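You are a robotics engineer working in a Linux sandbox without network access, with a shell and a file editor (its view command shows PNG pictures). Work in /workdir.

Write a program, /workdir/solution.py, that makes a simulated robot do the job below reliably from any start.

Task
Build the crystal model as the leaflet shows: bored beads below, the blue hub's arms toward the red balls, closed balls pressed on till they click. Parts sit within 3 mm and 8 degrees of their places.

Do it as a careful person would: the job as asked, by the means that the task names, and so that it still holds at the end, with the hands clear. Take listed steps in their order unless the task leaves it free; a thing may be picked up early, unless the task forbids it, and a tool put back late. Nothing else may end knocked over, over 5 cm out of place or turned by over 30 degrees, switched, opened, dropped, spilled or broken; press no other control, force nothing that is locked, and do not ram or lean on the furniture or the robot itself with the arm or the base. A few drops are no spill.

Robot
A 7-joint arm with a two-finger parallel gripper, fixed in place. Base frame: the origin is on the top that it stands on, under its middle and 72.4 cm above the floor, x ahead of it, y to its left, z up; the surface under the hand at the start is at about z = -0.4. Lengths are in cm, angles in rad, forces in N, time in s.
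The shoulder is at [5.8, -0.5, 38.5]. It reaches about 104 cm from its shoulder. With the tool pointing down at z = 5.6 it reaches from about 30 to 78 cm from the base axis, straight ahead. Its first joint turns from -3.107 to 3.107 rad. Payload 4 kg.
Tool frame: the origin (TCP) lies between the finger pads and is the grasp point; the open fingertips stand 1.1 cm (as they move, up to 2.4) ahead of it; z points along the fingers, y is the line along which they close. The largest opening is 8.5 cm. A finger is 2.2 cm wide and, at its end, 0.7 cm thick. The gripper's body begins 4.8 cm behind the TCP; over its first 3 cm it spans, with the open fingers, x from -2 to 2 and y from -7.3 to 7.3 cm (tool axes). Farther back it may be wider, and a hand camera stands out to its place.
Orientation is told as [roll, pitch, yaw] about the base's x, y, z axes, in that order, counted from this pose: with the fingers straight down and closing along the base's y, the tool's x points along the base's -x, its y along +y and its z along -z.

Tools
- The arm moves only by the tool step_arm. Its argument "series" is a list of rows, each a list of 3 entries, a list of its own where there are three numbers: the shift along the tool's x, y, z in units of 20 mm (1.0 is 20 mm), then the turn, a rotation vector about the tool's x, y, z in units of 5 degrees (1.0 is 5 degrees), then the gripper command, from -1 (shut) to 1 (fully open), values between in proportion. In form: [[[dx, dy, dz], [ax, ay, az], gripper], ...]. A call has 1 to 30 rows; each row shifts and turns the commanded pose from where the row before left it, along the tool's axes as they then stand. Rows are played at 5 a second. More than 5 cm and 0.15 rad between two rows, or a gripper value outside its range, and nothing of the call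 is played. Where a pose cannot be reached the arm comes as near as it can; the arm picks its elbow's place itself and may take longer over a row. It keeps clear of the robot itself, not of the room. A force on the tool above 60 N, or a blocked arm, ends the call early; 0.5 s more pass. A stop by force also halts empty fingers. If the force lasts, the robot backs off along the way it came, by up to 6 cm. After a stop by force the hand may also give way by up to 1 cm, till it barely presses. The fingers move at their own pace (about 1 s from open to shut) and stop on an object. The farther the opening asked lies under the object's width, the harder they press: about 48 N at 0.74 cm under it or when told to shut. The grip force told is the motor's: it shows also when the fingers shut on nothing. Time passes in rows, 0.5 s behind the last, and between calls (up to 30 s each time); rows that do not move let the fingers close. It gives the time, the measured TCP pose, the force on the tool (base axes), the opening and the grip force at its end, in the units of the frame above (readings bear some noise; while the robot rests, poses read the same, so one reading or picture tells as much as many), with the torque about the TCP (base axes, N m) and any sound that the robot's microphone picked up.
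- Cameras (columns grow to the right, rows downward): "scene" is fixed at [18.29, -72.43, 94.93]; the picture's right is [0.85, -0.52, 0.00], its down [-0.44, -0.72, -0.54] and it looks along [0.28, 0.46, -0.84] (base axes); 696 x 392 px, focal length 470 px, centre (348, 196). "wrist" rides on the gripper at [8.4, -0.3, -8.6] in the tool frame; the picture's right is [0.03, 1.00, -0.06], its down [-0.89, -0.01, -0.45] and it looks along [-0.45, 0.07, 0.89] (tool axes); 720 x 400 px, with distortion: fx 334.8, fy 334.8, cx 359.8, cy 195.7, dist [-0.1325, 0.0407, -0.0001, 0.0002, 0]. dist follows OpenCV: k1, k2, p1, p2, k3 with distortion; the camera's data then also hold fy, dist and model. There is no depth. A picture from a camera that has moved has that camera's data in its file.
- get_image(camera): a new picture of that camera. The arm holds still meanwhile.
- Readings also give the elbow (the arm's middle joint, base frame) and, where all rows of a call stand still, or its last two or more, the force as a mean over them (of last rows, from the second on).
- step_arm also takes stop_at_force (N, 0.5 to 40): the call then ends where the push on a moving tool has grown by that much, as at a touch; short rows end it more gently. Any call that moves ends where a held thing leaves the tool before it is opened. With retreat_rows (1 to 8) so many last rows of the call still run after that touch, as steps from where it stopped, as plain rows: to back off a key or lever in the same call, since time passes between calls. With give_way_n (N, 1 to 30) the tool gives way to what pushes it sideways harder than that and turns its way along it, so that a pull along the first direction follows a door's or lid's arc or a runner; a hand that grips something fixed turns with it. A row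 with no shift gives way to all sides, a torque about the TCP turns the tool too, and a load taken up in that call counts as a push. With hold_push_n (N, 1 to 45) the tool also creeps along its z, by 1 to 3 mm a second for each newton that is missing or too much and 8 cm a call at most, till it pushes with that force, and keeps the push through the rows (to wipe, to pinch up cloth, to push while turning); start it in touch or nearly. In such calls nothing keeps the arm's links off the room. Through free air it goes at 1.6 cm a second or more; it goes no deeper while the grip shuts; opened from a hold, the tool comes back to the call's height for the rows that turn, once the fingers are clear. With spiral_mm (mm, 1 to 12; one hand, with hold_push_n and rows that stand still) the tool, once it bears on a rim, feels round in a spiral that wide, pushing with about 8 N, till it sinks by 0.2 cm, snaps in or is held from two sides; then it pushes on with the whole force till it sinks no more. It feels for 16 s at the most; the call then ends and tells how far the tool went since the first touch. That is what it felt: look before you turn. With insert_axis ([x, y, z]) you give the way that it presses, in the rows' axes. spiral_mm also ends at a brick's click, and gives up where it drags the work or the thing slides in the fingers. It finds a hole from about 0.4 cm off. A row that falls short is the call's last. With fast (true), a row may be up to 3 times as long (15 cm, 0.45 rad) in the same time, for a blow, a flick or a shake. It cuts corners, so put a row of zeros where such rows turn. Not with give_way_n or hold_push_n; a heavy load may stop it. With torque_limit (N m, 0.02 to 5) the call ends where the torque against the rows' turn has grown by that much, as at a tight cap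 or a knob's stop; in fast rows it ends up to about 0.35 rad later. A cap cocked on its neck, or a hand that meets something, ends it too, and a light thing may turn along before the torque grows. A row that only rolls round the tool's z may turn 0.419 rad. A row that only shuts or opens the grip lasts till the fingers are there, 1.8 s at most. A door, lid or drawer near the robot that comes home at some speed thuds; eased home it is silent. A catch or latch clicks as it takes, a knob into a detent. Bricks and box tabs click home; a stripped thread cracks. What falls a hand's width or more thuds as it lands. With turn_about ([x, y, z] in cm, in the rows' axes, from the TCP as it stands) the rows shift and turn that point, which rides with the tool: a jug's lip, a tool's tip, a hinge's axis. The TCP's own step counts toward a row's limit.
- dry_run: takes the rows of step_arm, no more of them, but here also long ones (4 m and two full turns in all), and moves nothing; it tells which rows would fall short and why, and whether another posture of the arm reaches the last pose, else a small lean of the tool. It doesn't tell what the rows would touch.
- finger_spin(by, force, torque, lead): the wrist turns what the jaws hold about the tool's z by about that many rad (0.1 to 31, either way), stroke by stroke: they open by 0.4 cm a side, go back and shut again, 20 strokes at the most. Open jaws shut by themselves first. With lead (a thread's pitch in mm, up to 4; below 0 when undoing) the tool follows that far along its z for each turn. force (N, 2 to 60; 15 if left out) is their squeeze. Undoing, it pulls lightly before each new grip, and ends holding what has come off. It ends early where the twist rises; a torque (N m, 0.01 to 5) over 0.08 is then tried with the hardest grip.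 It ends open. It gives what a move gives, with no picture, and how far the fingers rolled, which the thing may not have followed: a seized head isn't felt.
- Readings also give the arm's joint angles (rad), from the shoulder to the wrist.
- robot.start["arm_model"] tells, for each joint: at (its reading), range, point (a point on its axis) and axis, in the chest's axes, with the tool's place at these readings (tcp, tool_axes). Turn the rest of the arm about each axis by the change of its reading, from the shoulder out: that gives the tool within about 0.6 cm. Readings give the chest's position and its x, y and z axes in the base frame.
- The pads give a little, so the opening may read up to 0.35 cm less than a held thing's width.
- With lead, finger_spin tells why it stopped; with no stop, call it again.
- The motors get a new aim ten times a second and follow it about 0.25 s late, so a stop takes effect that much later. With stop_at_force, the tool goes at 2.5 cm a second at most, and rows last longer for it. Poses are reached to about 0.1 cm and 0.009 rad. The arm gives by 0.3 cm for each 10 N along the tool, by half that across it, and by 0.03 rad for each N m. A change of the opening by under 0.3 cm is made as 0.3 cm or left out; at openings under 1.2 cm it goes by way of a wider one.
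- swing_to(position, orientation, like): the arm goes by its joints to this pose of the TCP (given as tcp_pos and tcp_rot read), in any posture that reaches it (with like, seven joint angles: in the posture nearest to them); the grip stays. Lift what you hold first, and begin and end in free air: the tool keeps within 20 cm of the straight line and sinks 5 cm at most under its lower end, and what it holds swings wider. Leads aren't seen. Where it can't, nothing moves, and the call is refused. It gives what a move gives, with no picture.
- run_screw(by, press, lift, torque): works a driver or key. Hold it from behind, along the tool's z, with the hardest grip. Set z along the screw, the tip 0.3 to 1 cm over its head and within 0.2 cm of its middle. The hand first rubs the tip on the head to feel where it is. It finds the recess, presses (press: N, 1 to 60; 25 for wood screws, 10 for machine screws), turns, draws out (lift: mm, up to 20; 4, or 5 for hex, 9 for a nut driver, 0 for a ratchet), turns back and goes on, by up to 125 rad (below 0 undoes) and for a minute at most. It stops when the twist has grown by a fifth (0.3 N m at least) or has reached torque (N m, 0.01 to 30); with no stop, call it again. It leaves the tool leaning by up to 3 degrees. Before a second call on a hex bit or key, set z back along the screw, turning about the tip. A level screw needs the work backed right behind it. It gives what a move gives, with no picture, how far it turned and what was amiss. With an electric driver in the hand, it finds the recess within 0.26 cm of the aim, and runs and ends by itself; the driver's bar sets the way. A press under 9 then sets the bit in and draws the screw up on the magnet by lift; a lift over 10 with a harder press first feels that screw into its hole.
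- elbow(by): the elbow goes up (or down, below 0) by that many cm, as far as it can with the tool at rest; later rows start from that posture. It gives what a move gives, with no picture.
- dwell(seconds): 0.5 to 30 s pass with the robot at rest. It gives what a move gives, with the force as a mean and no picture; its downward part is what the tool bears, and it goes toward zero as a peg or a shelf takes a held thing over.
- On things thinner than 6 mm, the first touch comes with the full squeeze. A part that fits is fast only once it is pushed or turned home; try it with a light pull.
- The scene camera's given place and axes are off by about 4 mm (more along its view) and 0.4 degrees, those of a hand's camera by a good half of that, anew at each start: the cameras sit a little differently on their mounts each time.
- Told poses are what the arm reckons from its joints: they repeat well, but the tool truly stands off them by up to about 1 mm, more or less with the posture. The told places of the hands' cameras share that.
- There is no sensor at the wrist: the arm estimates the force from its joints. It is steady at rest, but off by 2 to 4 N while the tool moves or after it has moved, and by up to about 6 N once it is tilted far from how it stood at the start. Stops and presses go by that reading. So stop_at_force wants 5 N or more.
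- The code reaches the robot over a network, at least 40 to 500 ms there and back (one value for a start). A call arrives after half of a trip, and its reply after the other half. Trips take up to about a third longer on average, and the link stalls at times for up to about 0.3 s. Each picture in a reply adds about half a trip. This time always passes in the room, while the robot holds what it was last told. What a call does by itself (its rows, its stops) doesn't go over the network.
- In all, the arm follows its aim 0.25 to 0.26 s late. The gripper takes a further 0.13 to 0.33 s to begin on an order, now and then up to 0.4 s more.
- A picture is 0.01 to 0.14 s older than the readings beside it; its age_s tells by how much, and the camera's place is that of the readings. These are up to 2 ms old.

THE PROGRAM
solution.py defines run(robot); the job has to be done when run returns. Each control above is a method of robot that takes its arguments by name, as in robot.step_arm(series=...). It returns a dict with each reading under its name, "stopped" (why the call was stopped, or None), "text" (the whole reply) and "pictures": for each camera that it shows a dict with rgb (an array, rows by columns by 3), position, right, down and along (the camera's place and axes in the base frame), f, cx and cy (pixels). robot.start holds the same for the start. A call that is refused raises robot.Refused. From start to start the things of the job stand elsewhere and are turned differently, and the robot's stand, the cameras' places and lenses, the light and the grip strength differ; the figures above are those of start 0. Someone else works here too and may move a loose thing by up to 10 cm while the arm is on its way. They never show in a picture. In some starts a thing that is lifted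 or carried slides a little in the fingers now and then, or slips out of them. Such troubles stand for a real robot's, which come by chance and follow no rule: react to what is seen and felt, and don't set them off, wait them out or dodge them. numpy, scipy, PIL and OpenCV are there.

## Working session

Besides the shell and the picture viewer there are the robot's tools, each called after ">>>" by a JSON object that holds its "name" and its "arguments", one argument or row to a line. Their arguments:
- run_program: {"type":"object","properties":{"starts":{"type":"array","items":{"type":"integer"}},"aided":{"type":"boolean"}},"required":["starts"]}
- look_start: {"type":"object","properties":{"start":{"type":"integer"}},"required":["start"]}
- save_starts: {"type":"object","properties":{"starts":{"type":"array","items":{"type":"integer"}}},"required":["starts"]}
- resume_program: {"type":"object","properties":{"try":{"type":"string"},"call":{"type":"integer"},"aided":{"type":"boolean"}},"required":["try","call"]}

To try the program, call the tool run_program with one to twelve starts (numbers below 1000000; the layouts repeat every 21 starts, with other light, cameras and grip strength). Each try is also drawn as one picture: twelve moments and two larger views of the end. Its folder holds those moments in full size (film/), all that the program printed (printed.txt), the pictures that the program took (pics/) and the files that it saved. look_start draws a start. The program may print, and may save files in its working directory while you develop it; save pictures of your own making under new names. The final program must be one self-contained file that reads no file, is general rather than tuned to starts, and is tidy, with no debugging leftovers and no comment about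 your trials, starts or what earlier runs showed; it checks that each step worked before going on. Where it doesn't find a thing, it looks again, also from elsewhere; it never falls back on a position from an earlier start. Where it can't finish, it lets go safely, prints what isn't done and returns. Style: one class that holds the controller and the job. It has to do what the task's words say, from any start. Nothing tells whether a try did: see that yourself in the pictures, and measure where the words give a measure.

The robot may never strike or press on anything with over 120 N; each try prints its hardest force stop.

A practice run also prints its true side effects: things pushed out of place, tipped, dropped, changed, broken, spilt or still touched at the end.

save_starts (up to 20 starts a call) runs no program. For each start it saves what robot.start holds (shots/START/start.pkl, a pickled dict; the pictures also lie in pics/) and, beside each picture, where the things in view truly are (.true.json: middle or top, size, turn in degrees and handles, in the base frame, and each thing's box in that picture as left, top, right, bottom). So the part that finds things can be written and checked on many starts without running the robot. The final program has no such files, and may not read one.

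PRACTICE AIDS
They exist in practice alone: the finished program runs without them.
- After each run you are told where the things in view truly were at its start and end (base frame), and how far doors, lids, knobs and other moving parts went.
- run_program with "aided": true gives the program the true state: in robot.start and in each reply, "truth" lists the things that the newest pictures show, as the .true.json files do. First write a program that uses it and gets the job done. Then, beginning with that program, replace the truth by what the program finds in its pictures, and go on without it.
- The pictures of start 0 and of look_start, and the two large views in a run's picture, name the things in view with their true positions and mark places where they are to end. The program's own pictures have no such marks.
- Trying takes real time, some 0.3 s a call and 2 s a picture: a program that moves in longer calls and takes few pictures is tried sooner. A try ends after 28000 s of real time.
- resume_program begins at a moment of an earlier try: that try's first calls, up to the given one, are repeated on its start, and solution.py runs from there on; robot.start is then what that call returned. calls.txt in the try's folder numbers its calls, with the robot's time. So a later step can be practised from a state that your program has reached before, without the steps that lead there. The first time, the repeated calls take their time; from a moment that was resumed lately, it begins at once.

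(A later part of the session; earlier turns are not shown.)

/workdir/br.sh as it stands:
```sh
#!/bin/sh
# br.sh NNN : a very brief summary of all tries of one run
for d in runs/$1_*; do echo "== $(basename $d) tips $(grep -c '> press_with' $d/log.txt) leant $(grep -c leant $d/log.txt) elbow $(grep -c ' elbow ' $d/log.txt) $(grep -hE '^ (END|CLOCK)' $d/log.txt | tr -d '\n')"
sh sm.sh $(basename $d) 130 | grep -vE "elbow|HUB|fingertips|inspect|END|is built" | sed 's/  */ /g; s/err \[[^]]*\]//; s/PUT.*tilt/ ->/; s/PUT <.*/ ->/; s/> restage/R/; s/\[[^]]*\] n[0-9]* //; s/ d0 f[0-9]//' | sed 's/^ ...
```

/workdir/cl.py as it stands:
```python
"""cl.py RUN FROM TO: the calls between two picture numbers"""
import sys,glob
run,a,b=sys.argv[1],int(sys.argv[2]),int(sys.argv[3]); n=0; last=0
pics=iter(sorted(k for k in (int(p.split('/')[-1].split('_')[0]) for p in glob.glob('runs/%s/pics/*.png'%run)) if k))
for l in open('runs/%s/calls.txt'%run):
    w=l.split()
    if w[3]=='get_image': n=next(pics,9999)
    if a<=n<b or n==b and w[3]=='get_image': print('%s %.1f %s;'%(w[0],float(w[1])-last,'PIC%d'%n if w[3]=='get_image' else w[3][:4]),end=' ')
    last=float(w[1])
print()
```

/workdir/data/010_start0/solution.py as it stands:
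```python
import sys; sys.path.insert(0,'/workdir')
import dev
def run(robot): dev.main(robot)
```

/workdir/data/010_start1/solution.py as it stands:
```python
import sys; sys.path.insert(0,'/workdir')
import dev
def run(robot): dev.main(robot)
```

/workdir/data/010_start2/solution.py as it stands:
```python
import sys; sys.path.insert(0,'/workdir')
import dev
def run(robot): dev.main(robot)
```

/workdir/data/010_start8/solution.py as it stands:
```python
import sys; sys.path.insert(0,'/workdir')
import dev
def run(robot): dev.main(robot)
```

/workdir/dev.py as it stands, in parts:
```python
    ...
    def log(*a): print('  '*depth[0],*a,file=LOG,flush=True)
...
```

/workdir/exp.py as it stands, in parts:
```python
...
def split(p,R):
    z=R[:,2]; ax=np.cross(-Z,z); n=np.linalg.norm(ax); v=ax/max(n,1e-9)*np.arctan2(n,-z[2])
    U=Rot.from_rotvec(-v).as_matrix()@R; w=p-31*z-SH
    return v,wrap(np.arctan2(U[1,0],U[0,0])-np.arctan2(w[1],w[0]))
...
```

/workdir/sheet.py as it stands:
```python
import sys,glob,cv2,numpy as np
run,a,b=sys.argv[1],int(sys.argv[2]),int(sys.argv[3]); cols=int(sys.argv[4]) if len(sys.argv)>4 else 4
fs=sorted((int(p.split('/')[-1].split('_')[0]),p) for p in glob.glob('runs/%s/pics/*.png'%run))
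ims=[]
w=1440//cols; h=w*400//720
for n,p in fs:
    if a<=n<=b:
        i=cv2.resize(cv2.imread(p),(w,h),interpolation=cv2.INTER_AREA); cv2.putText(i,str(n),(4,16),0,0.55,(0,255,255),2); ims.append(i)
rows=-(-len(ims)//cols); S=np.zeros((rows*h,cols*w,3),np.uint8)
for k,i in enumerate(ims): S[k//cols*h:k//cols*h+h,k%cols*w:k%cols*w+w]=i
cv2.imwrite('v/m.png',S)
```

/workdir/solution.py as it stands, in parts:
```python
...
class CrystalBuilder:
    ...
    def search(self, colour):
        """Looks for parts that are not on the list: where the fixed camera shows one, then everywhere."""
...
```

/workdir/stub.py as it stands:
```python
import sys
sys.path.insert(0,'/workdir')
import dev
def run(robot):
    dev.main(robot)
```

>>> {"name": "run_program", "arguments": {
  "starts": [635,636,637,638,639,640,641,642,643,644,645,646]
}}

```text
start 635: the program ran to its end; ended at 781 s after 644 calls; force stops 0; side effects: none; picture: runs/051_start635/film.png
truly, at the start (base frame, cm): crystal model base middle [45.7, -23.4, 6.8], turned -9.0 degrees; green bead middle [35.2, -12.1, 1.1], turned 151.0 degrees; green bead middle [12.7, -31.3, 1.1], turned 107.0 degrees; green bead middle [31.4, -33.5, 1.1], turned -20.0 degrees; green bead middle [88.4, -33.5, 1.1], turned -13.0 degrees; red bead middle [29.1, -11.2, 0.9], turned -27.0 degrees; blue hub middle [85.3, -23.5, 3.2], turned -25.0 degrees; green ball middle [29.2, -22.9, 2.4], turned -168.0 degrees; green ball middle [77.3, -35.5, 2.4], turned -53.0 degrees; green ball middle [57.5, -38.4, 1.2], turned -41.0 degrees; green ball middle [47.8, -39.1, 1.2], turned -170.0 degrees; red ball middle [23.4, -22.2, 2.2], turned -74.0 degrees; red ball middle [4.6, -28.3, 1.0], turned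 81.0 degrees; red ball middle [60.4, -25.0, 2.2], turned 168.0 degrees; red ball middle [66.4, -17.8, 1.0], turned -65.0 degrees; red ball middle [25.7, -16.3, 2.2], turned 5.0 degrees
truly, at the end (base frame, cm): crystal model base middle [45.6, -23.3, 6.8], turned -9.0 degrees; green bead middle [41.5, -17.6, 4.0], turned 144.0 degrees; green bead middle [49.8, -29.0, 4.0], turned 145.0 degrees; green bead middle [39.9, -27.4, 4.0], turned 6.0 degrees; green bead middle [51.3, -19.2, 4.0], turned 68.0 degrees; red bead middle [45.6, -23.3, 4.0], turned -51.0 degrees; blue hub middle [45.6, -23.3, 8.9], turned 80.0 degrees; green ball middle [39.9, -27.5, 14.0], turned -162.0 degrees; green ball middle [51.4, -19.2, 14.0], turned -51.0 degrees; green ball middle [49.8, -29.1, 14.0], turned -46.0 degrees; green ball middle [41.5, -17.6, 14.0], turned -146.0 degrees; red ball middle [50.6, -24.1, 9.0], turned -53.0 degrees; red ball middle [45.6, -23.3, 14.0], turned 143.0 degrees; red ball middle [46.4, -18.4, 9.0], turned 105.0 degrees; red ball middle [44.8, -28.3, 9.0], turned -86.0 degrees; red ball middle [40.7, -22.5, 9.0], turned 70.0 degrees
The model is built.

start 636: the program ran to its end; ended at 942 s after 619 calls; force stops 0; side effects: none; picture: runs/051_start636/film.png
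truly, at the start (base frame, cm): crystal model base middle [48.7, -14.3, 6.3], turned -173.0 degrees; green bead middle [5.6, -28.0, 0.7], turned -123.0 degrees; green bead middle [24.3, -9.4, 0.7], turned 165.0 degrees; green bead middle [30.3, -32.0, 0.7], turned -63.0 degrees; green bead middle [61.7, -28.3, 0.7], turned 162.0 degrees; red bead middle [35.6, -23.9, 0.4], turned -125.0 degrees; blue hub middle [79.4, -5.1, 2.7], turned -140.0 degrees; green ball middle [72.2, -11.0, 1.9], turned 95.0 degrees; green ball middle [23.1, -26.0, 1.9], turned -150.0 degrees; green ball middle [66.8, -4.1, 0.7], turned -161.0 degrees; green ball middle [68.7, -24.8, 0.7], turned -122.0 degrees; red ball middle [49.3, -28.8, 0.5], turned 131.0 degrees; red ball middle [11.6, -33.4, 0.5], turned -111.0 degrees; red ball middle [33.7, -7.0, 0.5], turned -100.0 degrees; red ball middle [24.8, -20.5, 1.7], turned 72.0 degrees; red ball middle [88.6, -13.3, 0.5], turned 154.0 degrees
truly, at the end (base frame, cm): crystal model base middle [48.5, -14.3, 6.3], turned -174.0 degrees; green bead middle [44.0, -19.7, 3.5], turned -58.0 degrees; green bead middle [43.0, -9.8, 3.5], turned 175.0 degrees; green bead middle [54.0, -18.8, 3.5], turned -47.0 degrees; green bead middle [53.0, -8.8, 3.5], turned -169.0 degrees; red bead middle [48.5, -14.2, 3.5], turned -106.0 degrees; blue hub middle [48.5, -14.2, 8.4], turned -174.0 degrees; green ball middle [44.1, -19.8, 13.5], turned 83.0 degrees; green ball middle [54.0, -18.7, 13.5], turned -116.0 degrees; green ball middle [53.0, -8.8, 13.5], turned -172.0 degrees; green ball middle [43.0, -9.8, 13.5], turned -116.0 degrees; red ball middle [53.5, -13.7, 8.6], turned 136.0 degrees; red ball middle [49.0, -19.2, 8.6], turned -84.0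 degrees; red ball middle [48.0, -9.3, 8.6], turned -42.0 degrees; red ball middle [43.5, -14.8, 8.6], turned 137.0 degrees; red ball middle [48.5, -14.3, 13.6], turned 46.0 degrees
The model is built.

start 637: the program ran to its end; ended at 748 s after 542 calls; force stops 0; side effects: none; picture: runs/051_start637/film.png
truly, at the start (base frame, cm): crystal model base middle [39.0, -6.8, 7.0], turned -71.0 degrees; green bead middle [16.9, -32.5, 1.4], turned 154.0 degrees; green bead middle [18.2, -2.6, 1.4], turned -88.0 degrees; green bead middle [27.3, -26.0, 1.4], turned 79.0 degrees; green bead middle [16.0, -13.9, 2.6], turned 63.0 degrees; red bead middle [4.0, -28.5, 1.1], turned 21.0 degrees; blue hub middle [61.9, 21.4, 4.6], turned -47.0 degrees; green ball middle [24.1, -11.1, 2.6], turned 93.0 degrees; green ball middle [62.1, 11.0, 2.6], turned -35.0 degrees; green ball middle [76.0, 6.7, 1.4], turned -111.0 degrees; green ball middle [47.3, 13.3, 1.4], turned 74.0 degrees; red ball middle [10.2, -29.5, 2.4], turned 126.0 degrees; red ball middle [17.5, -21.4, 2.4], turned 7.0 degrees; red ball middle [67.0, -1.5, 1.2], turned 33.0 degrees; red ball middle [52.3, 19.1, 1.2], turned -124.0 degrees; red ball middle [57.9, -1.6, 2.4], turned 18.0 degrees
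truly, at the end (base frame, cm): crystal model base middle [38.9, -6.8, 7.0], turned -71.0 degrees; green bead middle [35.8, -13.1, 4.2], turned -153.0 degrees; green bead middle [45.3, -9.9, 4.2], turned -122.0 degrees; green bead middle [42.0, -0.4, 4.2], turned 126.0 degrees; green bead middle [32.6, -3.7, 4.2], turned 100.0 degrees; red bead middle [39.0, -6.9, 4.2], turned 107.0 degrees; blue hub middle [38.9, -6.8, 9.1], turned -71.0 degrees; green ball middle [42.0, -0.5, 14.3], turned 124.0 degrees; green ball middle [35.8, -13.2, 14.3], turned -68.0 degrees; green ball middle [45.3, -9.9, 14.3], turned -126.0 degrees; green ball middle [32.6, -3.7, 14.3], turned 50.0 degrees; red ball middle [38.9, -6.8, 14.3], turned -164.0 degrees; red ball middle [37.3, -2.1, 9.3], turned 66.0 degrees; red ball middle [34.2, -8.4, 9.3], turned 22.0 degrees; red ball middle [40.6, -11.5, 9.3], turned 168.0 degrees; red ball middle [43.7, -5.2, 9.3], turned -53.0 degrees
The model is built.

start 638: the program ran to its end; ended at 1933 s after 1657 calls; force stops 0; side effects: xt green ball2 on the floor; picture: runs/051_start638/film.png
truly, at the start (base frame, cm): crystal model base middle [43.7, -7.2, 7.1], turned -127.0 degrees; green bead middle [17.4, -22.4, 2.6], turned -52.0 degrees; green bead middle [8.6, -30.1, 1.4], turned 154.0 degrees; green bead middle [32.2, -24.5, 1.4], turned -130.0 degrees; green bead middle [67.1, 28.9, 1.4], turned -41.0 degrees; red bead middle [24.4, -1.4, 1.2], turned -167.0 degrees; blue hub middle [67.2, 1.2, 3.4], turned 165.0 degrees; green ball middle [13.6, -33.9, 1.5], turned -174.0 degrees; green ball middle [22.4, -30.0, 1.5], turned 93.0 degrees; green ball middle [79.6, 19.0, 1.4], turned 130.0 degrees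; green ball middle [73.5, 8.0, 1.5], turned -74.0 degrees; red ball middle [23.7, -15.1, 2.5], turned -49.0 degrees; red ball middle [5.5, -31.0, 1.3], turned -130.0 degrees; red ball middle [55.7, 0.1, 2.5], turned 162.0 degrees; red ball middle [56.1, 20.9, 1.3], turned -118.0 degrees; red ball middle [51.4, 17.2, 1.3], turned 72.0 degrees
truly, at the end (base frame, cm): crystal model base middle [43.6, -7.2, 7.1], turned -127.0 degrees; green bead middle [36.6, -8.2, 4.2], turned -9.0 degrees; green bead middle [50.6, -6.2, 4.2], turned 121.0 degrees; green bead middle [42.6, -0.2, 4.2], turned -88.0 degrees; green bead middle [44.7, -14.2, 4.2], turned -102.0 degrees; red bead middle [43.6, -7.2, 4.2], turned -164.0 degrees; blue hub middle [43.6, -7.2, 9.2], turned -126.0 degrees; green ball middle [44.6, -14.2, 14.3], turned -64.0 degrees; green ball middle [42.6, -0.2, 14.3], turned 150.0 degrees; green ball middle [36.6, -8.2, 14.3], turned -94.0 degrees; red ball middle [39.6, -4.2, 9.3], turned -8.0 degrees; red ball middle [43.6, -7.2, 14.3], turned -49.0 degrees; red ball middle [46.6, -3.2, 9.3], turned 149.0 degrees; red ball middle [47.6, -10.2, 9.3], turned -128.0 degrees; red ball middle [40.6, -11.2, 9.3], turned 10.0 degrees; peg board middle [61.2, 12.1, 1.6], turned 36.0 degrees
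Not done: no green ball was found; no green ball on the rod at (5, -5)

start 639: the program ran to its end; ended at 797 s after 620 calls; force stops 0; side effects: none; picture: runs/051_start639/film.png
truly, at the start (base frame, cm): crystal model base middle [49.2, -27.1, 6.4], turned -24.0 degrees; green bead middle [20.4, -33.6, 0.8], turned -136.0 degrees; green bead middle [27.3, -13.0, 0.8], turned 173.0 degrees; green bead middle [64.5, -24.6, 0.8], turned -14.0 degrees; green bead middle [87.2, -33.9, 0.8], turned -27.0 degrees; red bead middle [65.8, -34.3, 1.7], turned 64.0 degrees; blue hub middle [72.6, -51.4, 2.8], turned 11.0 degrees; green ball middle [5.1, -24.0, 0.8], turned 66.0 degrees; green ball middle [64.5, -40.2, 2.0], turned 164.0 degrees; green ball middle [53.4, -46.6, 0.8], turned 99.0 degrees; green ball middle [27.7, -21.4, 2.0], turned -15.0 degrees; red ball middle [31.7, -25.4, 1.8], turned 55.0 degrees; red ball middle [6.5, -32.0, 0.6], turned -29.0 degrees; red ball middle [58.6, -48.4, 0.6], turned 176.0 degrees; red ball middle [85.4, -47.5, 0.6], turned 176.0 degrees; red ball middle [48.1, -43.3, 0.6], turned 102.0 degrees
truly, at the end (base frame, cm): crystal model base middle [49.1, -26.9, 6.4], turned -23.0 degrees; green bead middle [51.7, -33.4, 3.6], turned -107.0 degrees; green bead middle [42.5, -29.6, 3.6], turned -178.0 degrees; green bead middle [46.4, -20.3, 3.6], turned -25.0 degrees; green bead middle [55.6, -24.3, 3.6], turned 64.0 degrees; red bead middle [49.0, -26.9, 3.6], turned 58.0 degrees; blue hub middle [49.0, -26.9, 8.5], turned 155.0 degrees; green ball middle [55.6, -24.3, 13.7], turned 138.0 degrees; green ball middle [42.5, -29.6, 13.7], turned 160.0 degrees; green ball middle [46.4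, -20.4, 13.7], turned 119.0 degrees; green ball middle [51.7, -33.5, 13.7], turned -5.0 degrees; red ball middle [44.5, -25.0, 8.7], turned 87.0 degrees; red ball middle [53.7, -28.9, 8.7], turned 16.0 degrees; red ball middle [47.1, -31.5, 8.7], turned 126.0 degrees; red ball middle [49.1, -26.9, 13.7], turned -63.0 degrees; red ball middle [51.0, -22.3, 8.7], turned 66.0 degrees
The model is built.

start 640: the program ran to its end; ended at 749 s after 635 calls; force stops 0; side effects: none; picture: runs/051_start640/film.png
truly, at the start (base frame, cm): crystal model base middle [42.6, -36.3, 6.4], turned 158.0 degrees; green bead middle [1.4, -34.5, 0.8], turned 177.0 degrees; green bead middle [9.8, -39.4, 0.8], turned -14.0 degrees; green bead middle [35.7, -18.4, 0.8], turned 35.0 degrees; green bead middle [60.5, -48.4, 0.8], turned 108.0 degrees; red bead middle [20.8, -38.4, 0.6], turned -143.0 degrees; blue hub middle [77.2, -46.5, 4.0], turned 77.0 degrees; green ball middle [22.3, -21.4, 2.1], turned 83.0 degrees; green ball middle [22.9, -15.8, 0.9], turned -124.0 degrees; green ball middle [58.4, -42.0, 2.1], turned 177.0 degrees; green ball middle [58.7, -33.0, 2.1], turned -69.0 degrees; red ball middle [-0.3, -27.5, 0.6], turned 118.0 degrees; red ball middle [13.4, -31.8, 1.8], turned -101.0 degrees; red ball middle [84.9, -44.8, 0.6], turned 116.0 degrees; red ball middle [72.3, -49.8, 0.6], turned -122.0 degrees; red ball middle [69.1, -27.7, 0.6], turned -49.0 degrees
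truly, at the end (base frame, cm): crystal model base middle [42.6, -36.3, 6.4], turned 158.0 degrees; green bead middle [49.0, -33.5, 3.6], turned -113.0 degrees; green bead middle [45.3, -42.8, 3.6], turned 13.0 degrees; green bead middle [39.8, -29.9, 3.6], turned 31.0 degrees; green bead middle [36.1, -39.1, 3.6], turned 112.0 degrees; red bead middle [42.5, -36.3, 3.6], turned -107.0 degrees; blue hub middle [42.5, -36.4, 8.6], turned 159.0 degrees; green ball middle [45.4, -42.8, 13.7], turned 89.0 degrees; green ball middle [49.1, -33.5, 13.7], turned -118.0 degrees; green ball middle [36.1, -39.1, 13.7], turned 164.0 degrees; green ball middle [39.8, -29.8, 13.7], turned -79.0 degrees; red ball middle [40.7, -41.0, 8.7], turned 142.0 degrees; red ball middle [37.9, -34.5, 8.7], turned 18.0 degrees; red ball middle [42.6, -36.3, 13.7], turned -160.0 degrees; red ball middle [47.2, -38.2, 8.7], turned -10.0 degrees; red ball middle [44.4, -31.7, 8.7], turned -54.0 degrees
The model is built.

start 641: the program ran to its end; ended at 919 s after 742 calls; force stops 0; side effects: none; picture: runs/051_start641/film.png
truly, at the start (base frame, cm): crystal model base middle [44.6, -22.6, 7.1], turned 13.0 degrees; green bead middle [20.0, -40.0, 1.5], turned -58.0 degrees; green bead middle [3.0, -33.6, 1.5], turned -91.0 degrees; green bead middle [35.0, -27.5, 1.5], turned 81.0 degrees; green bead middle [86.6, -26.2, 1.5], turned -111.0 degrees; red bead middle [19.9, -14.5, 1.3], turned -164.0 degrees; blue hub middle [64.8, -36.7, 3.5], turned 134.0 degrees; green ball middle [18.6, -31.0, 2.8], turned 151.0 degrees; green ball middle [12.9, -37.9, 1.6], turned -63.0 degrees; green ball middle [66.2, -10.9, 1.6], turned -11.0 degrees; green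 ball middle [79.4, -9.8, 1.6], turned -76.0 degrees; red ball middle [37.0, -11.9, 1.3], turned 87.0 degrees; red ball middle [34.3, -34.2, 1.3], turned 11.0 degrees; red ball middle [75.5, -32.6, 1.3], turned 12.0 degrees; red ball middle [18.9, -24.9, 2.5], turned 40.0 degrees; red ball middle [65.3, -18.3, 2.5], turned 37.0 degrees
truly, at the end (base frame, cm): crystal model base middle [44.6, -22.6, 7.1], turned 13.0 degrees; green bead middle [48.4, -16.5, 4.3], turned 16.0 degrees; green bead middle [38.6, -18.9, 4.3], turned -28.0 degrees; green bead middle [50.6, -26.3, 4.3], turned 49.0 degrees; green bead middle [40.9, -28.6, 4.3], turned -66.0 degrees; red bead middle [44.6, -22.5, 4.3], turned -154.0 degrees; blue hub middle [44.6, -22.6, 9.3], turned 102.0 degrees; green ball middle [38.6, -18.9, 14.4], turned -175.0 degrees; green ball middle [40.9, -28.6, 14.4], turned -22.0 degrees; green ball middle [48.3, -16.6, 14.4], turned -21.0 degrees; green ball middle [50.6, -26.3, 14.4], turned -100.0 degrees; red ball middle [49.5, -21.4, 9.4], turned -5.0 degrees; red ball middle [43.5, -17.7, 9.4], turned 114.0 degrees; red ball middle [44.6, -22.6, 14.4], turned 129.0 degrees; red ball middle [45.8, -27.4, 9.4], turned 122.0 degrees; red ball middle [39.8, -23.7, 9.4], turned -84.0 degrees
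The model is built.

start 642: the program ran to its end; ended at 853 s after 723 calls; force stops 0; side effects: none; picture: runs/051_start642/film.png
truly, at the start (base frame, cm): crystal model base middle [38.5, 14.2, 6.9], turned -139.0 degrees; green bead middle [23.6, -5.8, 2.4], turned -101.0 degrees; green bead middle [39.5, -8.2, 1.2], turned -106.0 degrees; green bead middle [22.2, -24.3, 1.2], turned 80.0 degrees; green bead middle [54.6, 31.2, 1.2], turned -30.0 degrees; red bead middle [17.9, 5.4, 1.0], turned -126.0 degrees; blue hub middle [61.1, 35.4, 3.3], turned -48.0 degrees; green ball middle [49.4, 20.1, 2.5], turned -132.0 degrees; green ball middle [29.7, -18.0, 1.3], turned 59.0 degrees; green ball middle [68.6, 14.0, 1.3], turned -84.0 degrees; green ball middle [30.9, -6.8, 2.5], turned 76.0 degrees; red ball middle [8.8, -22.6, 1.1], turned -156.0 degrees; red ball middle [32.6, 1.1, 1.1], turned 171.0 degrees; red ball middle [57.1, 27.5, 2.3], turned -109.0 degrees; red ball middle [18.0, -14.2, 2.3], turned 118.0 degrees; red ball middle [56.5, 4.7, 1.1], turned -149.0 degrees
truly, at the end (base frame, cm): crystal model base middle [38.5, 14.2, 6.9], turned -139.0 degrees; green bead middle [38.0, 7.1, 4.1], turned -83.0 degrees; green bead middle [38.8, 21.3, 4.1], turned -54.0 degrees; green bead middle [45.5, 13.8, 4.1], turned 156.0 degrees; green bead middle [31.4, 14.7, 4.1], turned 4.0 degrees; red bead middle [38.5, 14.3, 4.1], turned -142.0 degrees; blue hub middle [38.4, 14.2, 9.0], turned -49.0 degrees; green ball middle [38.9, 21.3, 14.1], turned -123.0 degrees; green ball middle [45.5, 13.8, 14.1], turned 127.0 degrees; green ball middle [38.0, 7.2, 14.1], turned -86.0 degrees; green ball middle [31.4, 14.6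, 14.1], turned 122.0 degrees; red ball middle [34.7, 10.9, 9.1], turned -61.0 degrees; red ball middle [42.2, 17.5, 9.1], turned 62.0 degrees; red ball middle [35.1, 18.0, 9.1], turned 180.0 degrees; red ball middle [41.8, 10.5, 9.1], turned 38.0 degrees; red ball middle [38.5, 14.2, 14.1], turned 169.0 degrees
The model is built.

start 643: the program ran to its end; ended at 946 s after 668 calls; force stops 1, the hardest at 60 N; side effects: none; picture: runs/051_start643/film.png
truly, at the start (base frame, cm): crystal model base middle [52.8, -17.0, 7.0], turned -52.0 degrees; green bead middle [41.1, -0.5, 1.3], turned -90.0 degrees; green bead middle [15.4, -30.9, 1.3], turned 25.0 degrees; green bead middle [48.0, -4.4, 1.3], turned 114.0 degrees; green bead middle [67.9, -3.0, 2.5], turned 105.0 degrees; red bead middle [35.8, -3.6, 1.1], turned 90.0 degrees; blue hub middle [82.1, -2.2, 4.6], turned 62.0 degrees; green ball middle [30.6, -29.1, 1.4], turned -78.0 degrees; green ball middle [36.5, -24.2, 1.4], turned 133.0 degrees; green ball middle [77.9, 6.2, 2.6], turned 114.0 degrees; green ball middle [81.9, -16.7, 1.4], turned -116.0 degrees; red ball middle [10.0, -26.4, 1.2], turned 180.0 degrees; red ball middle [57.0, 2.6, 1.2], turned 33.0 degrees; red ball middle [73.6, -16.7, 1.2], turned 131.0 degrees; red ball middle [67.7, -17.5, 1.2], turned 178.0 degrees; red ball middle [66.6, 4.1, 2.4], turned 75.0 degrees
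truly, at the end (base frame, cm): crystal model base middle [52.7, -17.0, 7.0], turned -53.0 degrees; green bead middle [45.7, -16.1, 4.2], turned -112.0 degrees; green bead middle [59.8, -17.9, 4.2], turned 87.0 degrees; green bead middle [53.7, -10.0, 4.2], turned 80.0 degrees; green bead middle [51.8, -24.0, 4.2], turned 98.0 degrees; red bead middle [52.7, -17.0, 4.2], turned 80.0 degrees; blue hub middle [52.7, -17.1, 9.1], turned 37.0 degrees; green ball middle [45.7, -16.1, 14.2], turned -50.0 degrees; green ball middle [53.7, -10.0, 14.2], turned 159.0 degrees; green ball middle [59.7, -18.0, 14.2], turned 92.0 degrees; green ball middle [51.8, -24.0, 14.2], turned -141.0 degrees; red ball middle [55.8, -21.0, 9.2], turned -122.0 degrees; red ball middle [56.7, -14.0, 9.2], turned 26.0 degrees; red ball middle [49.7, -13.0, 9.2], turned -117.0 degrees; red ball middle [52.7, -17.0, 14.2], turned -180.0 degrees; red ball middle [48.8, -20.0, 9.2], turned -7.0 degrees
The model is built.

start 644: the program ran to its end; ended at 1226 s after 839 calls; force stops 0; side effects: none; picture: runs/051_start644/film.png
truly, at the start (base frame, cm): crystal model base middle [53.0, 6.9, 7.0], turned 41.0 degrees; green bead middle [53.4, -8.8, 1.4], turned 45.0 degrees; green bead middle [32.5, -10.5, 2.6], turned 87.0 degrees; green bead middle [44.2, -13.5, 1.4], turned 169.0 degrees; green bead middle [80.0, 28.6, 2.6], turned -109.0 degrees; red bead middle [41.8, 16.1, 1.2], turned -76.0 degrees; blue hub middle [60.1, 27.5, 2.1], turned -9.0 degrees; green ball middle [37.3, 4.6, 2.7], turned 137.0 degrees; green ball middle [39.0, -17.9, 1.5], turned 125.0 degrees; green ball middle [71.4, 30.1, 2.7], turned -6.0 degrees; green ball middle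 [81.9, 39.3, 1.5], turned -111.0 degrees; red ball middle [30.3, 6.9, 1.3], turned -141.0 degrees; red ball middle [32.3, -15.1, 2.5], turned 6.0 degrees; red ball middle [91.6, 22.3, 1.3], turned -144.0 degrees; red ball middle [62.9, 16.9, 2.5], turned 155.0 degrees; red ball middle [74.9, 12.4, 1.3], turned -109.0 degrees
truly, at the end (base frame, cm): crystal model base middle [53.0, 6.9, 7.0], turned 41.0 degrees; green bead middle [53.5, 14.0, 4.2], turned 90.0 degrees; green bead middle [52.5, -0.2, 4.2], turned 91.0 degrees; green bead middle [45.9, 7.5, 4.2], turned -163.0 degrees; green bead middle [60.0, 6.5, 4.2], turned -147.0 degrees; red bead middle [52.9, 7.0, 4.2], turned -91.0 degrees; blue hub middle [53.0, 6.9, 9.2], turned 41.0 degrees; green ball middle [45.9, 7.5, 14.3], turned 139.0 degrees; green ball middle [53.5, 14.0, 14.3], turned 169.0 degrees; green ball middle [52.5, -0.1, 14.3], turned -27.0 degrees; green ball middle [60.0, 6.4, 14.3], turned -11.0 degrees; red ball middle [56.8, 10.2, 9.3], turned -147.0 degrees; red ball middle [49.2, 3.7, 9.3], turned 59.0 degrees; red ball middle [56.2, 3.2, 9.3], turned -37.0 degrees; red ball middle [53.0, 6.9, 14.3], turned 179.0 degrees; red ball middle [49.7, 10.7, 9.3], turned -92.0 degrees
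The model is built.

start 645: the program ran to its end; ended at 910 s after 645 calls; force stops 0; side effects: none; picture: runs/051_start645/film.png
truly, at the start (base frame, cm): crystal model base middle [55.1, -21.5, 6.8], turned -73.0 degrees; green bead middle [35.9, -15.8, 2.4], turned 24.0 degrees; green bead middle [42.3, -21.2, 1.2], turned 178.0 degrees; green bead middle [34.2, -9.4, 1.2], turned -43.0 degrees; green bead middle [89.6, -21.7, 1.2], turned 119.0 degrees; red bead middle [24.5, -9.6, 0.9], turned 14.0 degrees; blue hub middle [95.8, -11.1, 3.2], turned 6.0 degrees; green ball middle [16.6, -34.0, 1.2], turned -79.0 degrees; green ball middle [42.5, -26.6, 1.2], turned 1.0 degrees; green ball middle [66.3, -3.1, 1.2], turned -122.0 degrees; green ball middle [72.2, -13.5, 2.4], turned 65.0 degrees; red ball middle [25.5, -32.7, 1.0], turned -133.0 degrees; red ball middle [59.5, -5.5, 1.0], turned 50.0 degrees; red ball middle [54.1, -7.7, 1.0], turned -122.0 degrees; red ball middle [75.2, -2.6, 1.0], turned 8.0 degrees; red ball middle [21.0, -20.7, 2.2], turned -149.0 degrees
truly, at the end (base frame, cm): crystal model base middle [55.0, -21.5, 6.8], turned -73.0 degrees; green bead middle [48.8, -18.2, 4.0], turned 25.0 degrees; green bead middle [58.3, -15.2, 4.0], turned -166.0 degrees; green bead middle [61.3, -24.8, 4.0], turned -20.0 degrees; green bead middle [51.7, -27.8, 4.0], turned -164.0 degrees; red bead middle [55.0, -21.5, 4.0], turned 20.0 degrees; blue hub middle [55.0, -21.5, 8.9], turned 108.0 degrees; green ball middle [61.3, -24.8, 14.1], turned -33.0 degrees; green ball middle [58.4, -15.2, 14.1], turned 21.0 degrees; green ball middle [51.7, -27.7, 14.1], turned -151.0 degrees; green ball middle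 [48.8, -18.2, 14.1], turned 58.0 degrees; red ball middle [56.5, -26.3, 9.1], turned -113.0 degrees; red ball middle [53.6, -16.7, 9.1], turned 17.0 degrees; red ball middle [59.8, -20.0, 9.1], turned -124.0 degrees; red ball middle [50.3, -23.0, 9.1], turned -67.0 degrees; red ball middle [55.0, -21.5, 14.1], turned -114.0 degrees
The model is built.

start 646: the program ran to its end; ended at 765 s after 667 calls; force stops 0; side effects: none; picture: runs/051_start646/film.png
truly, at the start (base frame, cm): crystal model base middle [36.0, -23.6, 6.4], turned -6.0 degrees; green bead middle [2.5, -35.0, 0.7], turned -78.0 degrees; green bead middle [17.9, -13.3, 0.7], turned 19.0 degrees; green bead middle [17.3, -30.8, 1.9], turned 102.0 degrees; green bead middle [46.9, -39.9, 0.7], turned -47.0 degrees; red bead middle [15.0, -23.2, 1.7], turned 18.0 degrees; blue hub middle [59.2, -29.4, 4.0], turned 34.0 degrees; green ball middle [-5.4, -21.9, 0.8], turned 86.0 degrees; green ball middle [40.5, -37.3, 0.8], turned 36.0 degrees; green ball middle [49.8, -26.3, 2.0], turned 63.0 degrees; green ball middle [76.2, -33.1, 0.8], turned -114.0 degrees; red ball middle [32.1, -36.0, 0.6], turned 24.0 degrees; red ball middle [71.0, -20.2, 1.8], turned 123.0 degrees; red ball middle [78.5, -27.2, 0.6], turned -10.0 degrees; red ball middle [63.9, -19.6, 1.8], turned 2.0 degrees; red ball middle [2.6, -25.1, 1.8], turned 69.0 degrees
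truly, at the end (base frame, cm): crystal model base middle [35.9, -23.5, 6.4], turned -7.0 degrees; green bead middle [41.4, -19.1, 3.6], turned 0.0 degrees; green bead middle [40.2, -29.0, 3.6], turned 41.0 degrees; green bead middle [30.3, -27.8, 3.6], turned 107.0 degrees; green bead middle [31.5, -17.9, 3.6], turned -46.0 degrees; red bead middle [35.8, -23.5, 3.6], turned 79.0 degrees; blue hub middle [35.8, -23.5, 8.5], turned -7.0 degrees; green ball middle [41.4, -19.1, 13.6], turned 175.0 degrees; green ball middle [30.3, -27.8, 13.6], turned 25.0 degrees; green ball middle [31.5, -17.9, 13.6], turned 55.0 degrees; green ball middle [40.2, -29.0, 13.6], turned -130.0 degrees; red ball middle [36.5, -18.5, 8.6], turned 1.0 degrees; red ball middle [35.3, -28.4, 8.6], turned 110.0 degrees; red ball middle [40.8, -24.1, 8.6], turned 152.0 degrees; red ball middle [30.9, -22.9, 8.6], turned -10.0 degrees; red ball middle [35.9, -23.5, 13.6], turned -161.0 degrees
The model is built.
```

```bash
cd /workdir; ls runs/051_start638/pics | grep scene | grep png | sort -n | head -8 | tr '\n' ' '; echo; cat runs/051_start643/printed.txt; grep -v -E "step_arm$|dry_run$|get_image$|elbow$" runs/051_start643/calls.txt | head; ls runs/051_start643 runs/051_start643/film; python sheet.py 051_start638 470 800 8
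```

```text
000_scene.png 003_scene.png 375_scene.png 811_scene.png 971_scene.png 1048_scene.png 1123_scene.png 1198_scene.png 
The model is built.
runs/051_start643:
calls.txt
film
film.png
pics
printed.txt
solution.py

runs/051_start643/film:
00_0s.png
01_35s.png
02_77s.png
03_121s.png
04_169s.png
05_233s.png
06_323s.png
07_447s.png
08_613s.png
09_717s.png
10_840s.png
11_946s.png
```

View /workdir/v/m.png

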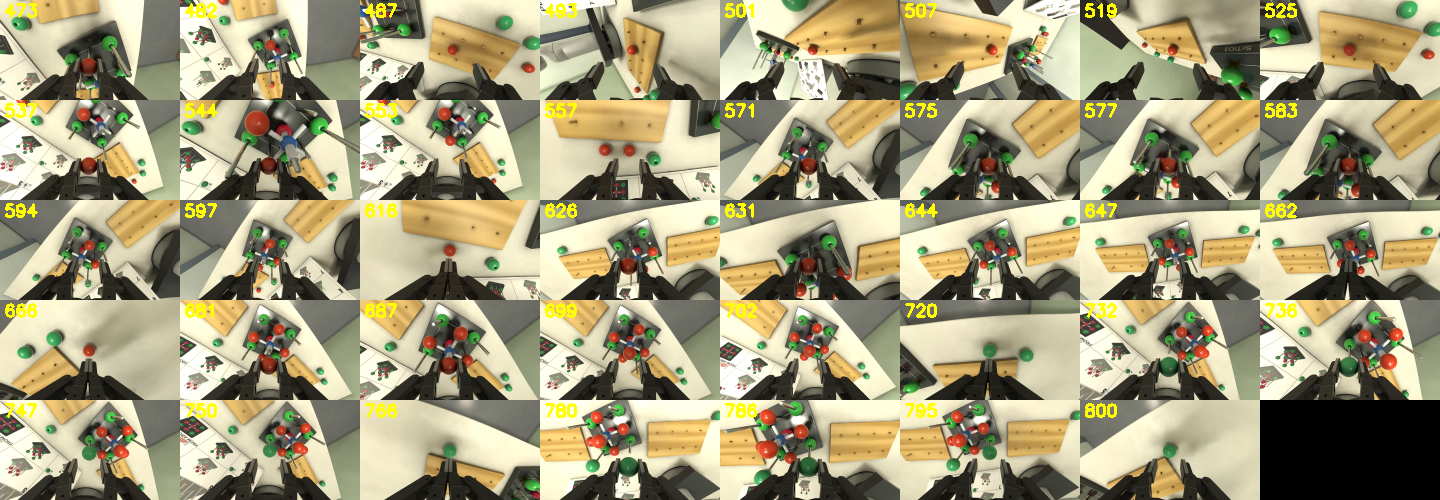

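```bash
cd /workdir && python cl.py 051_start638 800 811; cp stub.py solution.py
```

```text
747 0.0 PIC800; 748 1.3 step; 749 2.6 step; 750 0.9 step; 751 1.9 step; 752 0.8 step; 753 1.1 step; 754 0.5 dry_; 755 1.5 step; 756 1.6 step; 757 0.5 PIC811; 
```

>>> {"name": "run_program", "arguments": {
  "starts": [643],
  "aided": true
}}

```text
start 643: the program ran to its end; ended at 975 s after 688 calls; force stops 0; side effects: none; picture: runs/052_start643/film.png
truly, at the start (base frame, cm): crystal model base middle [52.8, -17.0, 7.0], turned -52.0 degrees; green bead middle [41.1, -0.5, 1.3], turned -90.0 degrees; green bead middle [15.4, -30.9, 1.3], turned 25.0 degrees; green bead middle [48.0, -4.4, 1.3], turned 114.0 degrees; green bead middle [67.9, -3.0, 2.5], turned 105.0 degrees; red bead middle [35.8, -3.6, 1.1], turned 90.0 degrees; blue hub middle [82.1, -2.2, 4.6], turned 62.0 degrees; green ball middle [30.6, -29.1, 1.4], turned -78.0 degrees; green ball middle [36.5, -24.2, 1.4], turned 133.0 degrees; green ball middle [77.9, 6.2, 2.6], turned 114.0 degrees; green ball middle [81.9, -16.7, 1.4], turned -116.0 degrees; red ball middle [10.0, -26.4, 1.2], turned 180.0 degrees; red ball middle [57.0, 2.6, 1.2], turned 33.0 degrees; red ball middle [73.6, -16.7, 1.2], turned 131.0 degrees; red ball middle [67.7, -17.5, 1.2], turned 178.0 degrees; red ball middle [66.6, 4.1, 2.4], turned 75.0 degrees
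truly, at the end (base frame, cm): crystal model base middle [52.8, -17.0, 7.0], turned -53.0 degrees; green bead middle [45.7, -16.1, 4.2], turned -109.0 degrees; green bead middle [59.7, -17.9, 4.2], turned 90.0 degrees; green bead middle [53.7, -10.0, 4.2], turned 85.0 degrees; green bead middle [51.9, -24.0, 4.2], turned 103.0 degrees; red bead middle [52.7, -17.0, 4.2], turned 74.0 degrees; blue hub middle [52.7, -17.0, 9.1], turned 37.0 degrees; green ball middle [45.7, -16.1, 14.2], turned -50.0 degrees; green ball middle [53.7, -10.0, 14.2], turned 159.0 degrees; green ball middle [59.8, -17.9, 14.2], turned 92.0 degrees; green ball middle [51.8, -24.0, 14.2], turned -138.0 degrees; red ball middle [55.8, -21.0, 9.2], turned -122.0 degrees; red ball middle [56.7, -14.0, 9.2], turned 36.0 degrees; red ball middle [49.7, -13.0, 9.2], turned 124.0 degrees; red ball middle [52.8, -17.0, 14.2], turned 160.0 degrees; red ball middle [48.8, -20.1, 9.2], turned 111.0 degrees
The model is built.
```

```bash
cd /workdir && cp v/core_051.py solution.py; sh br.sh 052; python - <<'E'
import re,glob
for f in sorted(glob.glob('runs/05[02]*/log.txt')):
    out=[];cur=None
    for l in open(f):
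        if re.match(r'\s*> press\s*$',l): cur=[]; out.append(cur)
        elif cur is not None:
            m=re.search(r'F \[([^]]*)\]',l)
            if m: cur.append(round(float(m[1].split(',')[2])))
            else: cur=None
    print(f[5:17],[max(c) for c in out])
    if '643' in f: print([[v for v in c if v>4] for c in out])
E
```

```text
== 052_start643 tips 3 leant 0 elbow 23  CLOCK 974.9 END built 15 cpu 36
!! a red ball does not go on its rod; -> 71;R <red hole 104> 0.00; -> 0;

050_start623 [30, 23, 28, 26, 25, 32, 33, 25, 29, 30, 22]
050_start625 [28, 32, 30, 32, 28, 24, 23, 27, 22, 18]
050_start626 [17, 22, 28, 28, 27, 30, 30, 18, 20, 19, 17]
050_start628 [31, 29, 28, 34, 29, 28, 32, 22, 29, 27, 32, 29, 27]
050_start631 [16, 28, 24, 27, 33, 29, 32, 28, 33, 27, 34, 21, 22]
050_start633 [21, 34, 30, 36, 23, 33, 34, 20, 26, 23]
052_start643 [29, 33, 22, 29, 32, 19, 18, 18, 35, 28, 34, 28]
[[8, 13, 19, 22, 27, 28, 29, 29], [11, 17, 21, 26, 30, 33], [11, 17, 22], [10, 13, 18, 24, 28, 29, 29], [6, 13, 19, 24, 27, 32], [5, 10, 16, 19], [7, 12, 18], [9, 15, 18], [8, 15, 22, 27, 33, 35], [8, 14, 20, 24, 25, 26, 28], [10, 16, 21, 25, 27, 34], [5, 10, 15, 20, 24, 26, 28]]
```

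```bash
cd /workdir && python sheet.py 051_start643 55 800 10; python cl.py 051_start643 55 800 | sed 's/[0-9]* \([0-9.]*\) step;/\1/g; s/[0-9]* [0-9.]* dry_;/d/g; s/[0-9]* [0-9.]* elbo;/e/g; s/\([0-9]*\) [0-9.]* PIC\([0-9]*\);/[\1:P\2]/g'
```

```text
[46:P58] d 2.5 e 2.5 e [52:P65] d 2.1 e 1.8 e [58:P72] d 2.5 2.4 2.3 [63:P79] 2.1 2.8 1.3 1.8 1.1 1.2 d 1.2 e 2.2 e [75:P93] 1.4 1.1 1.0 2.4 [80:P99] 3.6 1.4 1.9 [84:P104] d 2.0 1.5 [88:P109] 1.8 2.9 1.2 1.8 1.1 1.2 d 1.7 d 1.0 1.9 [100:P122] 1.6 2.4 [103:P126] 3.6 1.4 1.9 [107:P131] d 2.0 [110:P134] 1.7 2.8 1.2 2.2 1.0 1.3 d 1.6 1.9 [120:P145] 1.7 2.4 [123:P149] 3.7 1.4 1.8 [127:P153] d 3.0 2.4 [131:P158] 1.8 2.9 1.2 1.6 1.1 1.2 d 1.4 d 2.6 2.7 [143:P172] 2.4 1.0 1.0 1.1 2.4 [149:P178] 3.6 1.4 1.9 [153:P183] d 1.8 2.6 [157:P187] 1.5 3.0 1.3 3.1 1.0 1.2 d 1.9 1.9 d 1.6 2.0 [170:P202] 1.7 2.5 [173:P205] 3.6 1.5 1.8 [177:P209] d 2.3 [180:P213] 1.7 2.9 1.3 1.7 1.0 1.3 d 2.8 d 1.5 2.5 [192:P226] 1.9 3.2 [195:P229] 4.1 1.5 1.6 [199:P233] d 1.6 1.7 [203:P238] 1.9 2.8 1.3 1.8 1.2 1.2 d 1.9 d 2.2 [214:P250] 1.9 1.1 1.0 1.0 2.0 [220:P256] 1.4 [222:P258] 1.3 1.0 2.1 [226:P262] 1.4 [228:P264] 1.3 1.9 [231:P268] 1.5 [233:P270] 1.2 1.1 1.0 2.1 [238:P275] 1.4 [240:P277] 1.2 1.9 [243:P280] 1.4 [245:P282] 1.2 2.1 [248:P285] 1.5 [250:P288] d 1.6 1.9 1.6 [255:P293] 3.2 2.8 1.5 1.0 1.5 [261:P299] d 1.2 [264:P302] 1.4 2.8 1.3 1.8 1.0 1.3 d 1.4 1.8 [274:P313] 2.2 1.0 2.7 [278:P317] 1.4 1.1 1.0 1.1 1.0 1.0 1.1 1.0 1.0 1.5 1.8 [290:P330] d 1.2 [293:P333] 2.2 1.4 2.0 1.1 1.0 1.1 1.0 1.1 1.0 1.0 1.5 d 2.1 1.6 [308:P349] 2.5 2.8 1.3 2.1 1.0 1.3 d 3.2 2.3 d 1.9 2.6 [321:P363] 2.0 1.1 1.0 1.1 2.6 [327:P369] 1.4 1.1 1.0 1.0 1.1 1.4 1.6 [335:P377] d 2.7 2.4 1.3 [340:P383] 1.8 2.8 1.3 2.1 1.0 1.3 d 1.8 2.1 e 1.9 e [353:P397] 2.2 1.1 2.4 [357:P401] 1.3 1.1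 1.0 1.0 1.1 1.0 1.0 1.1 1.0 1.4 1.8 [369:P413] d 1.0 [372:P416] 2.1 1.6 2.4 1.0 1.1 1.0 1.0 1.1 1.0 1.1 1.4 d 2.1 2.0 [387:P432] 2.1 2.8 1.3 1.6 1.2 1.2 d 2.8 1.9 d 2.3 1.9 [400:P446] 2.1 2.5 [403:P449] 1.3 1.1 1.0 1.1 1.0 1.1 1.4 1.6 [412:P458] d 2.5 e 1.7 e [418:P464] 1.7 2.8 1.2 1.7 1.0 1.3 d 1.5 2.2 e 2.0 1.5 [431:P478] 3.2 2.9 1.5 1.0 1.5 [437:P484] d 1.4 2.5 e 2.5 1.2 [444:P492] 1.9 d 1.6 e [449:P497] d 1.7 [452:P500] d 2.0 1.9 [456:P504] d 1.4 2.6 2.1 e 1.3 [463:P511] d 1.2 2.5 2.4 e 2.5 e 2.5 e 1.2 [474:P523] d 1.2 3.0 2.6 1.5 [480:P529] 2.2 2.8 1.3 1.6 1.0 1.3 d 1.8 2.0 [490:P540] 1.6 2.4 [493:P543] 1.3 1.1 1.0 1.0 1.1 1.0 1.4 1.3 [502:P552] d 1.1 2.2 e 1.8 [508:P558] 1.8 2.8 1.3 2.1 1.2 1.2 d 1.9 d 2.1 [519:P570] 2.0 2.7 [522:P573] 1.4 1.1 1.0 1.1 1.0 1.4 1.3 [530:P581] d 1.0 2.4 1.9 [535:P586] 1.5 2.8 1.2 2.2 1.0 1.3 d 1.1 2.4 d 1.1 1.8 [548:P599] 1.7 1.1 1.0 1.0 2.7 [554:P606] 1.5 1.0 1.1 1.0 1.1 1.0 1.0 1.5 1.2 [564:P616] d 2.6 1.6 [568:P620] 1.7 2.8 1.2 1.9 1.0 1.3 d 1.7 d 1.8 e 2.0 [581:P633] 1.8 1.1 1.0 1.0 2.7 [587:P640] 1.5 1.1 1.0 1.1 1.0 1.0 1.2 1.0 1.1 1.2 1.2 [599:P652] d 1.4 [602:P655] 2.5 1.0 2.6 1.0 1.1 1.0 1.0 1.1 1.0 1.1 1.1 1.1 1.0 d 1.0 [618:P671] 1.8 1.0 2.0 1.1 1.0 1.0 1.1 d 1.1 1.8 1.8 2.0 [631:P685] 2.1 2.8 1.2 1.8 1.1 1.2 d 1.5 2.4 [641:P695] 1.7 1.0 1.1 1.0 2.6 [647:P701] 1.7 1.0 1.1 1.0 1.0 1.1 1.0 1.0 1.5 1.2 [658:P713] 2.3 d 2.5 2.4 2.5 e [665:P720] d 1.0 1.1 
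```

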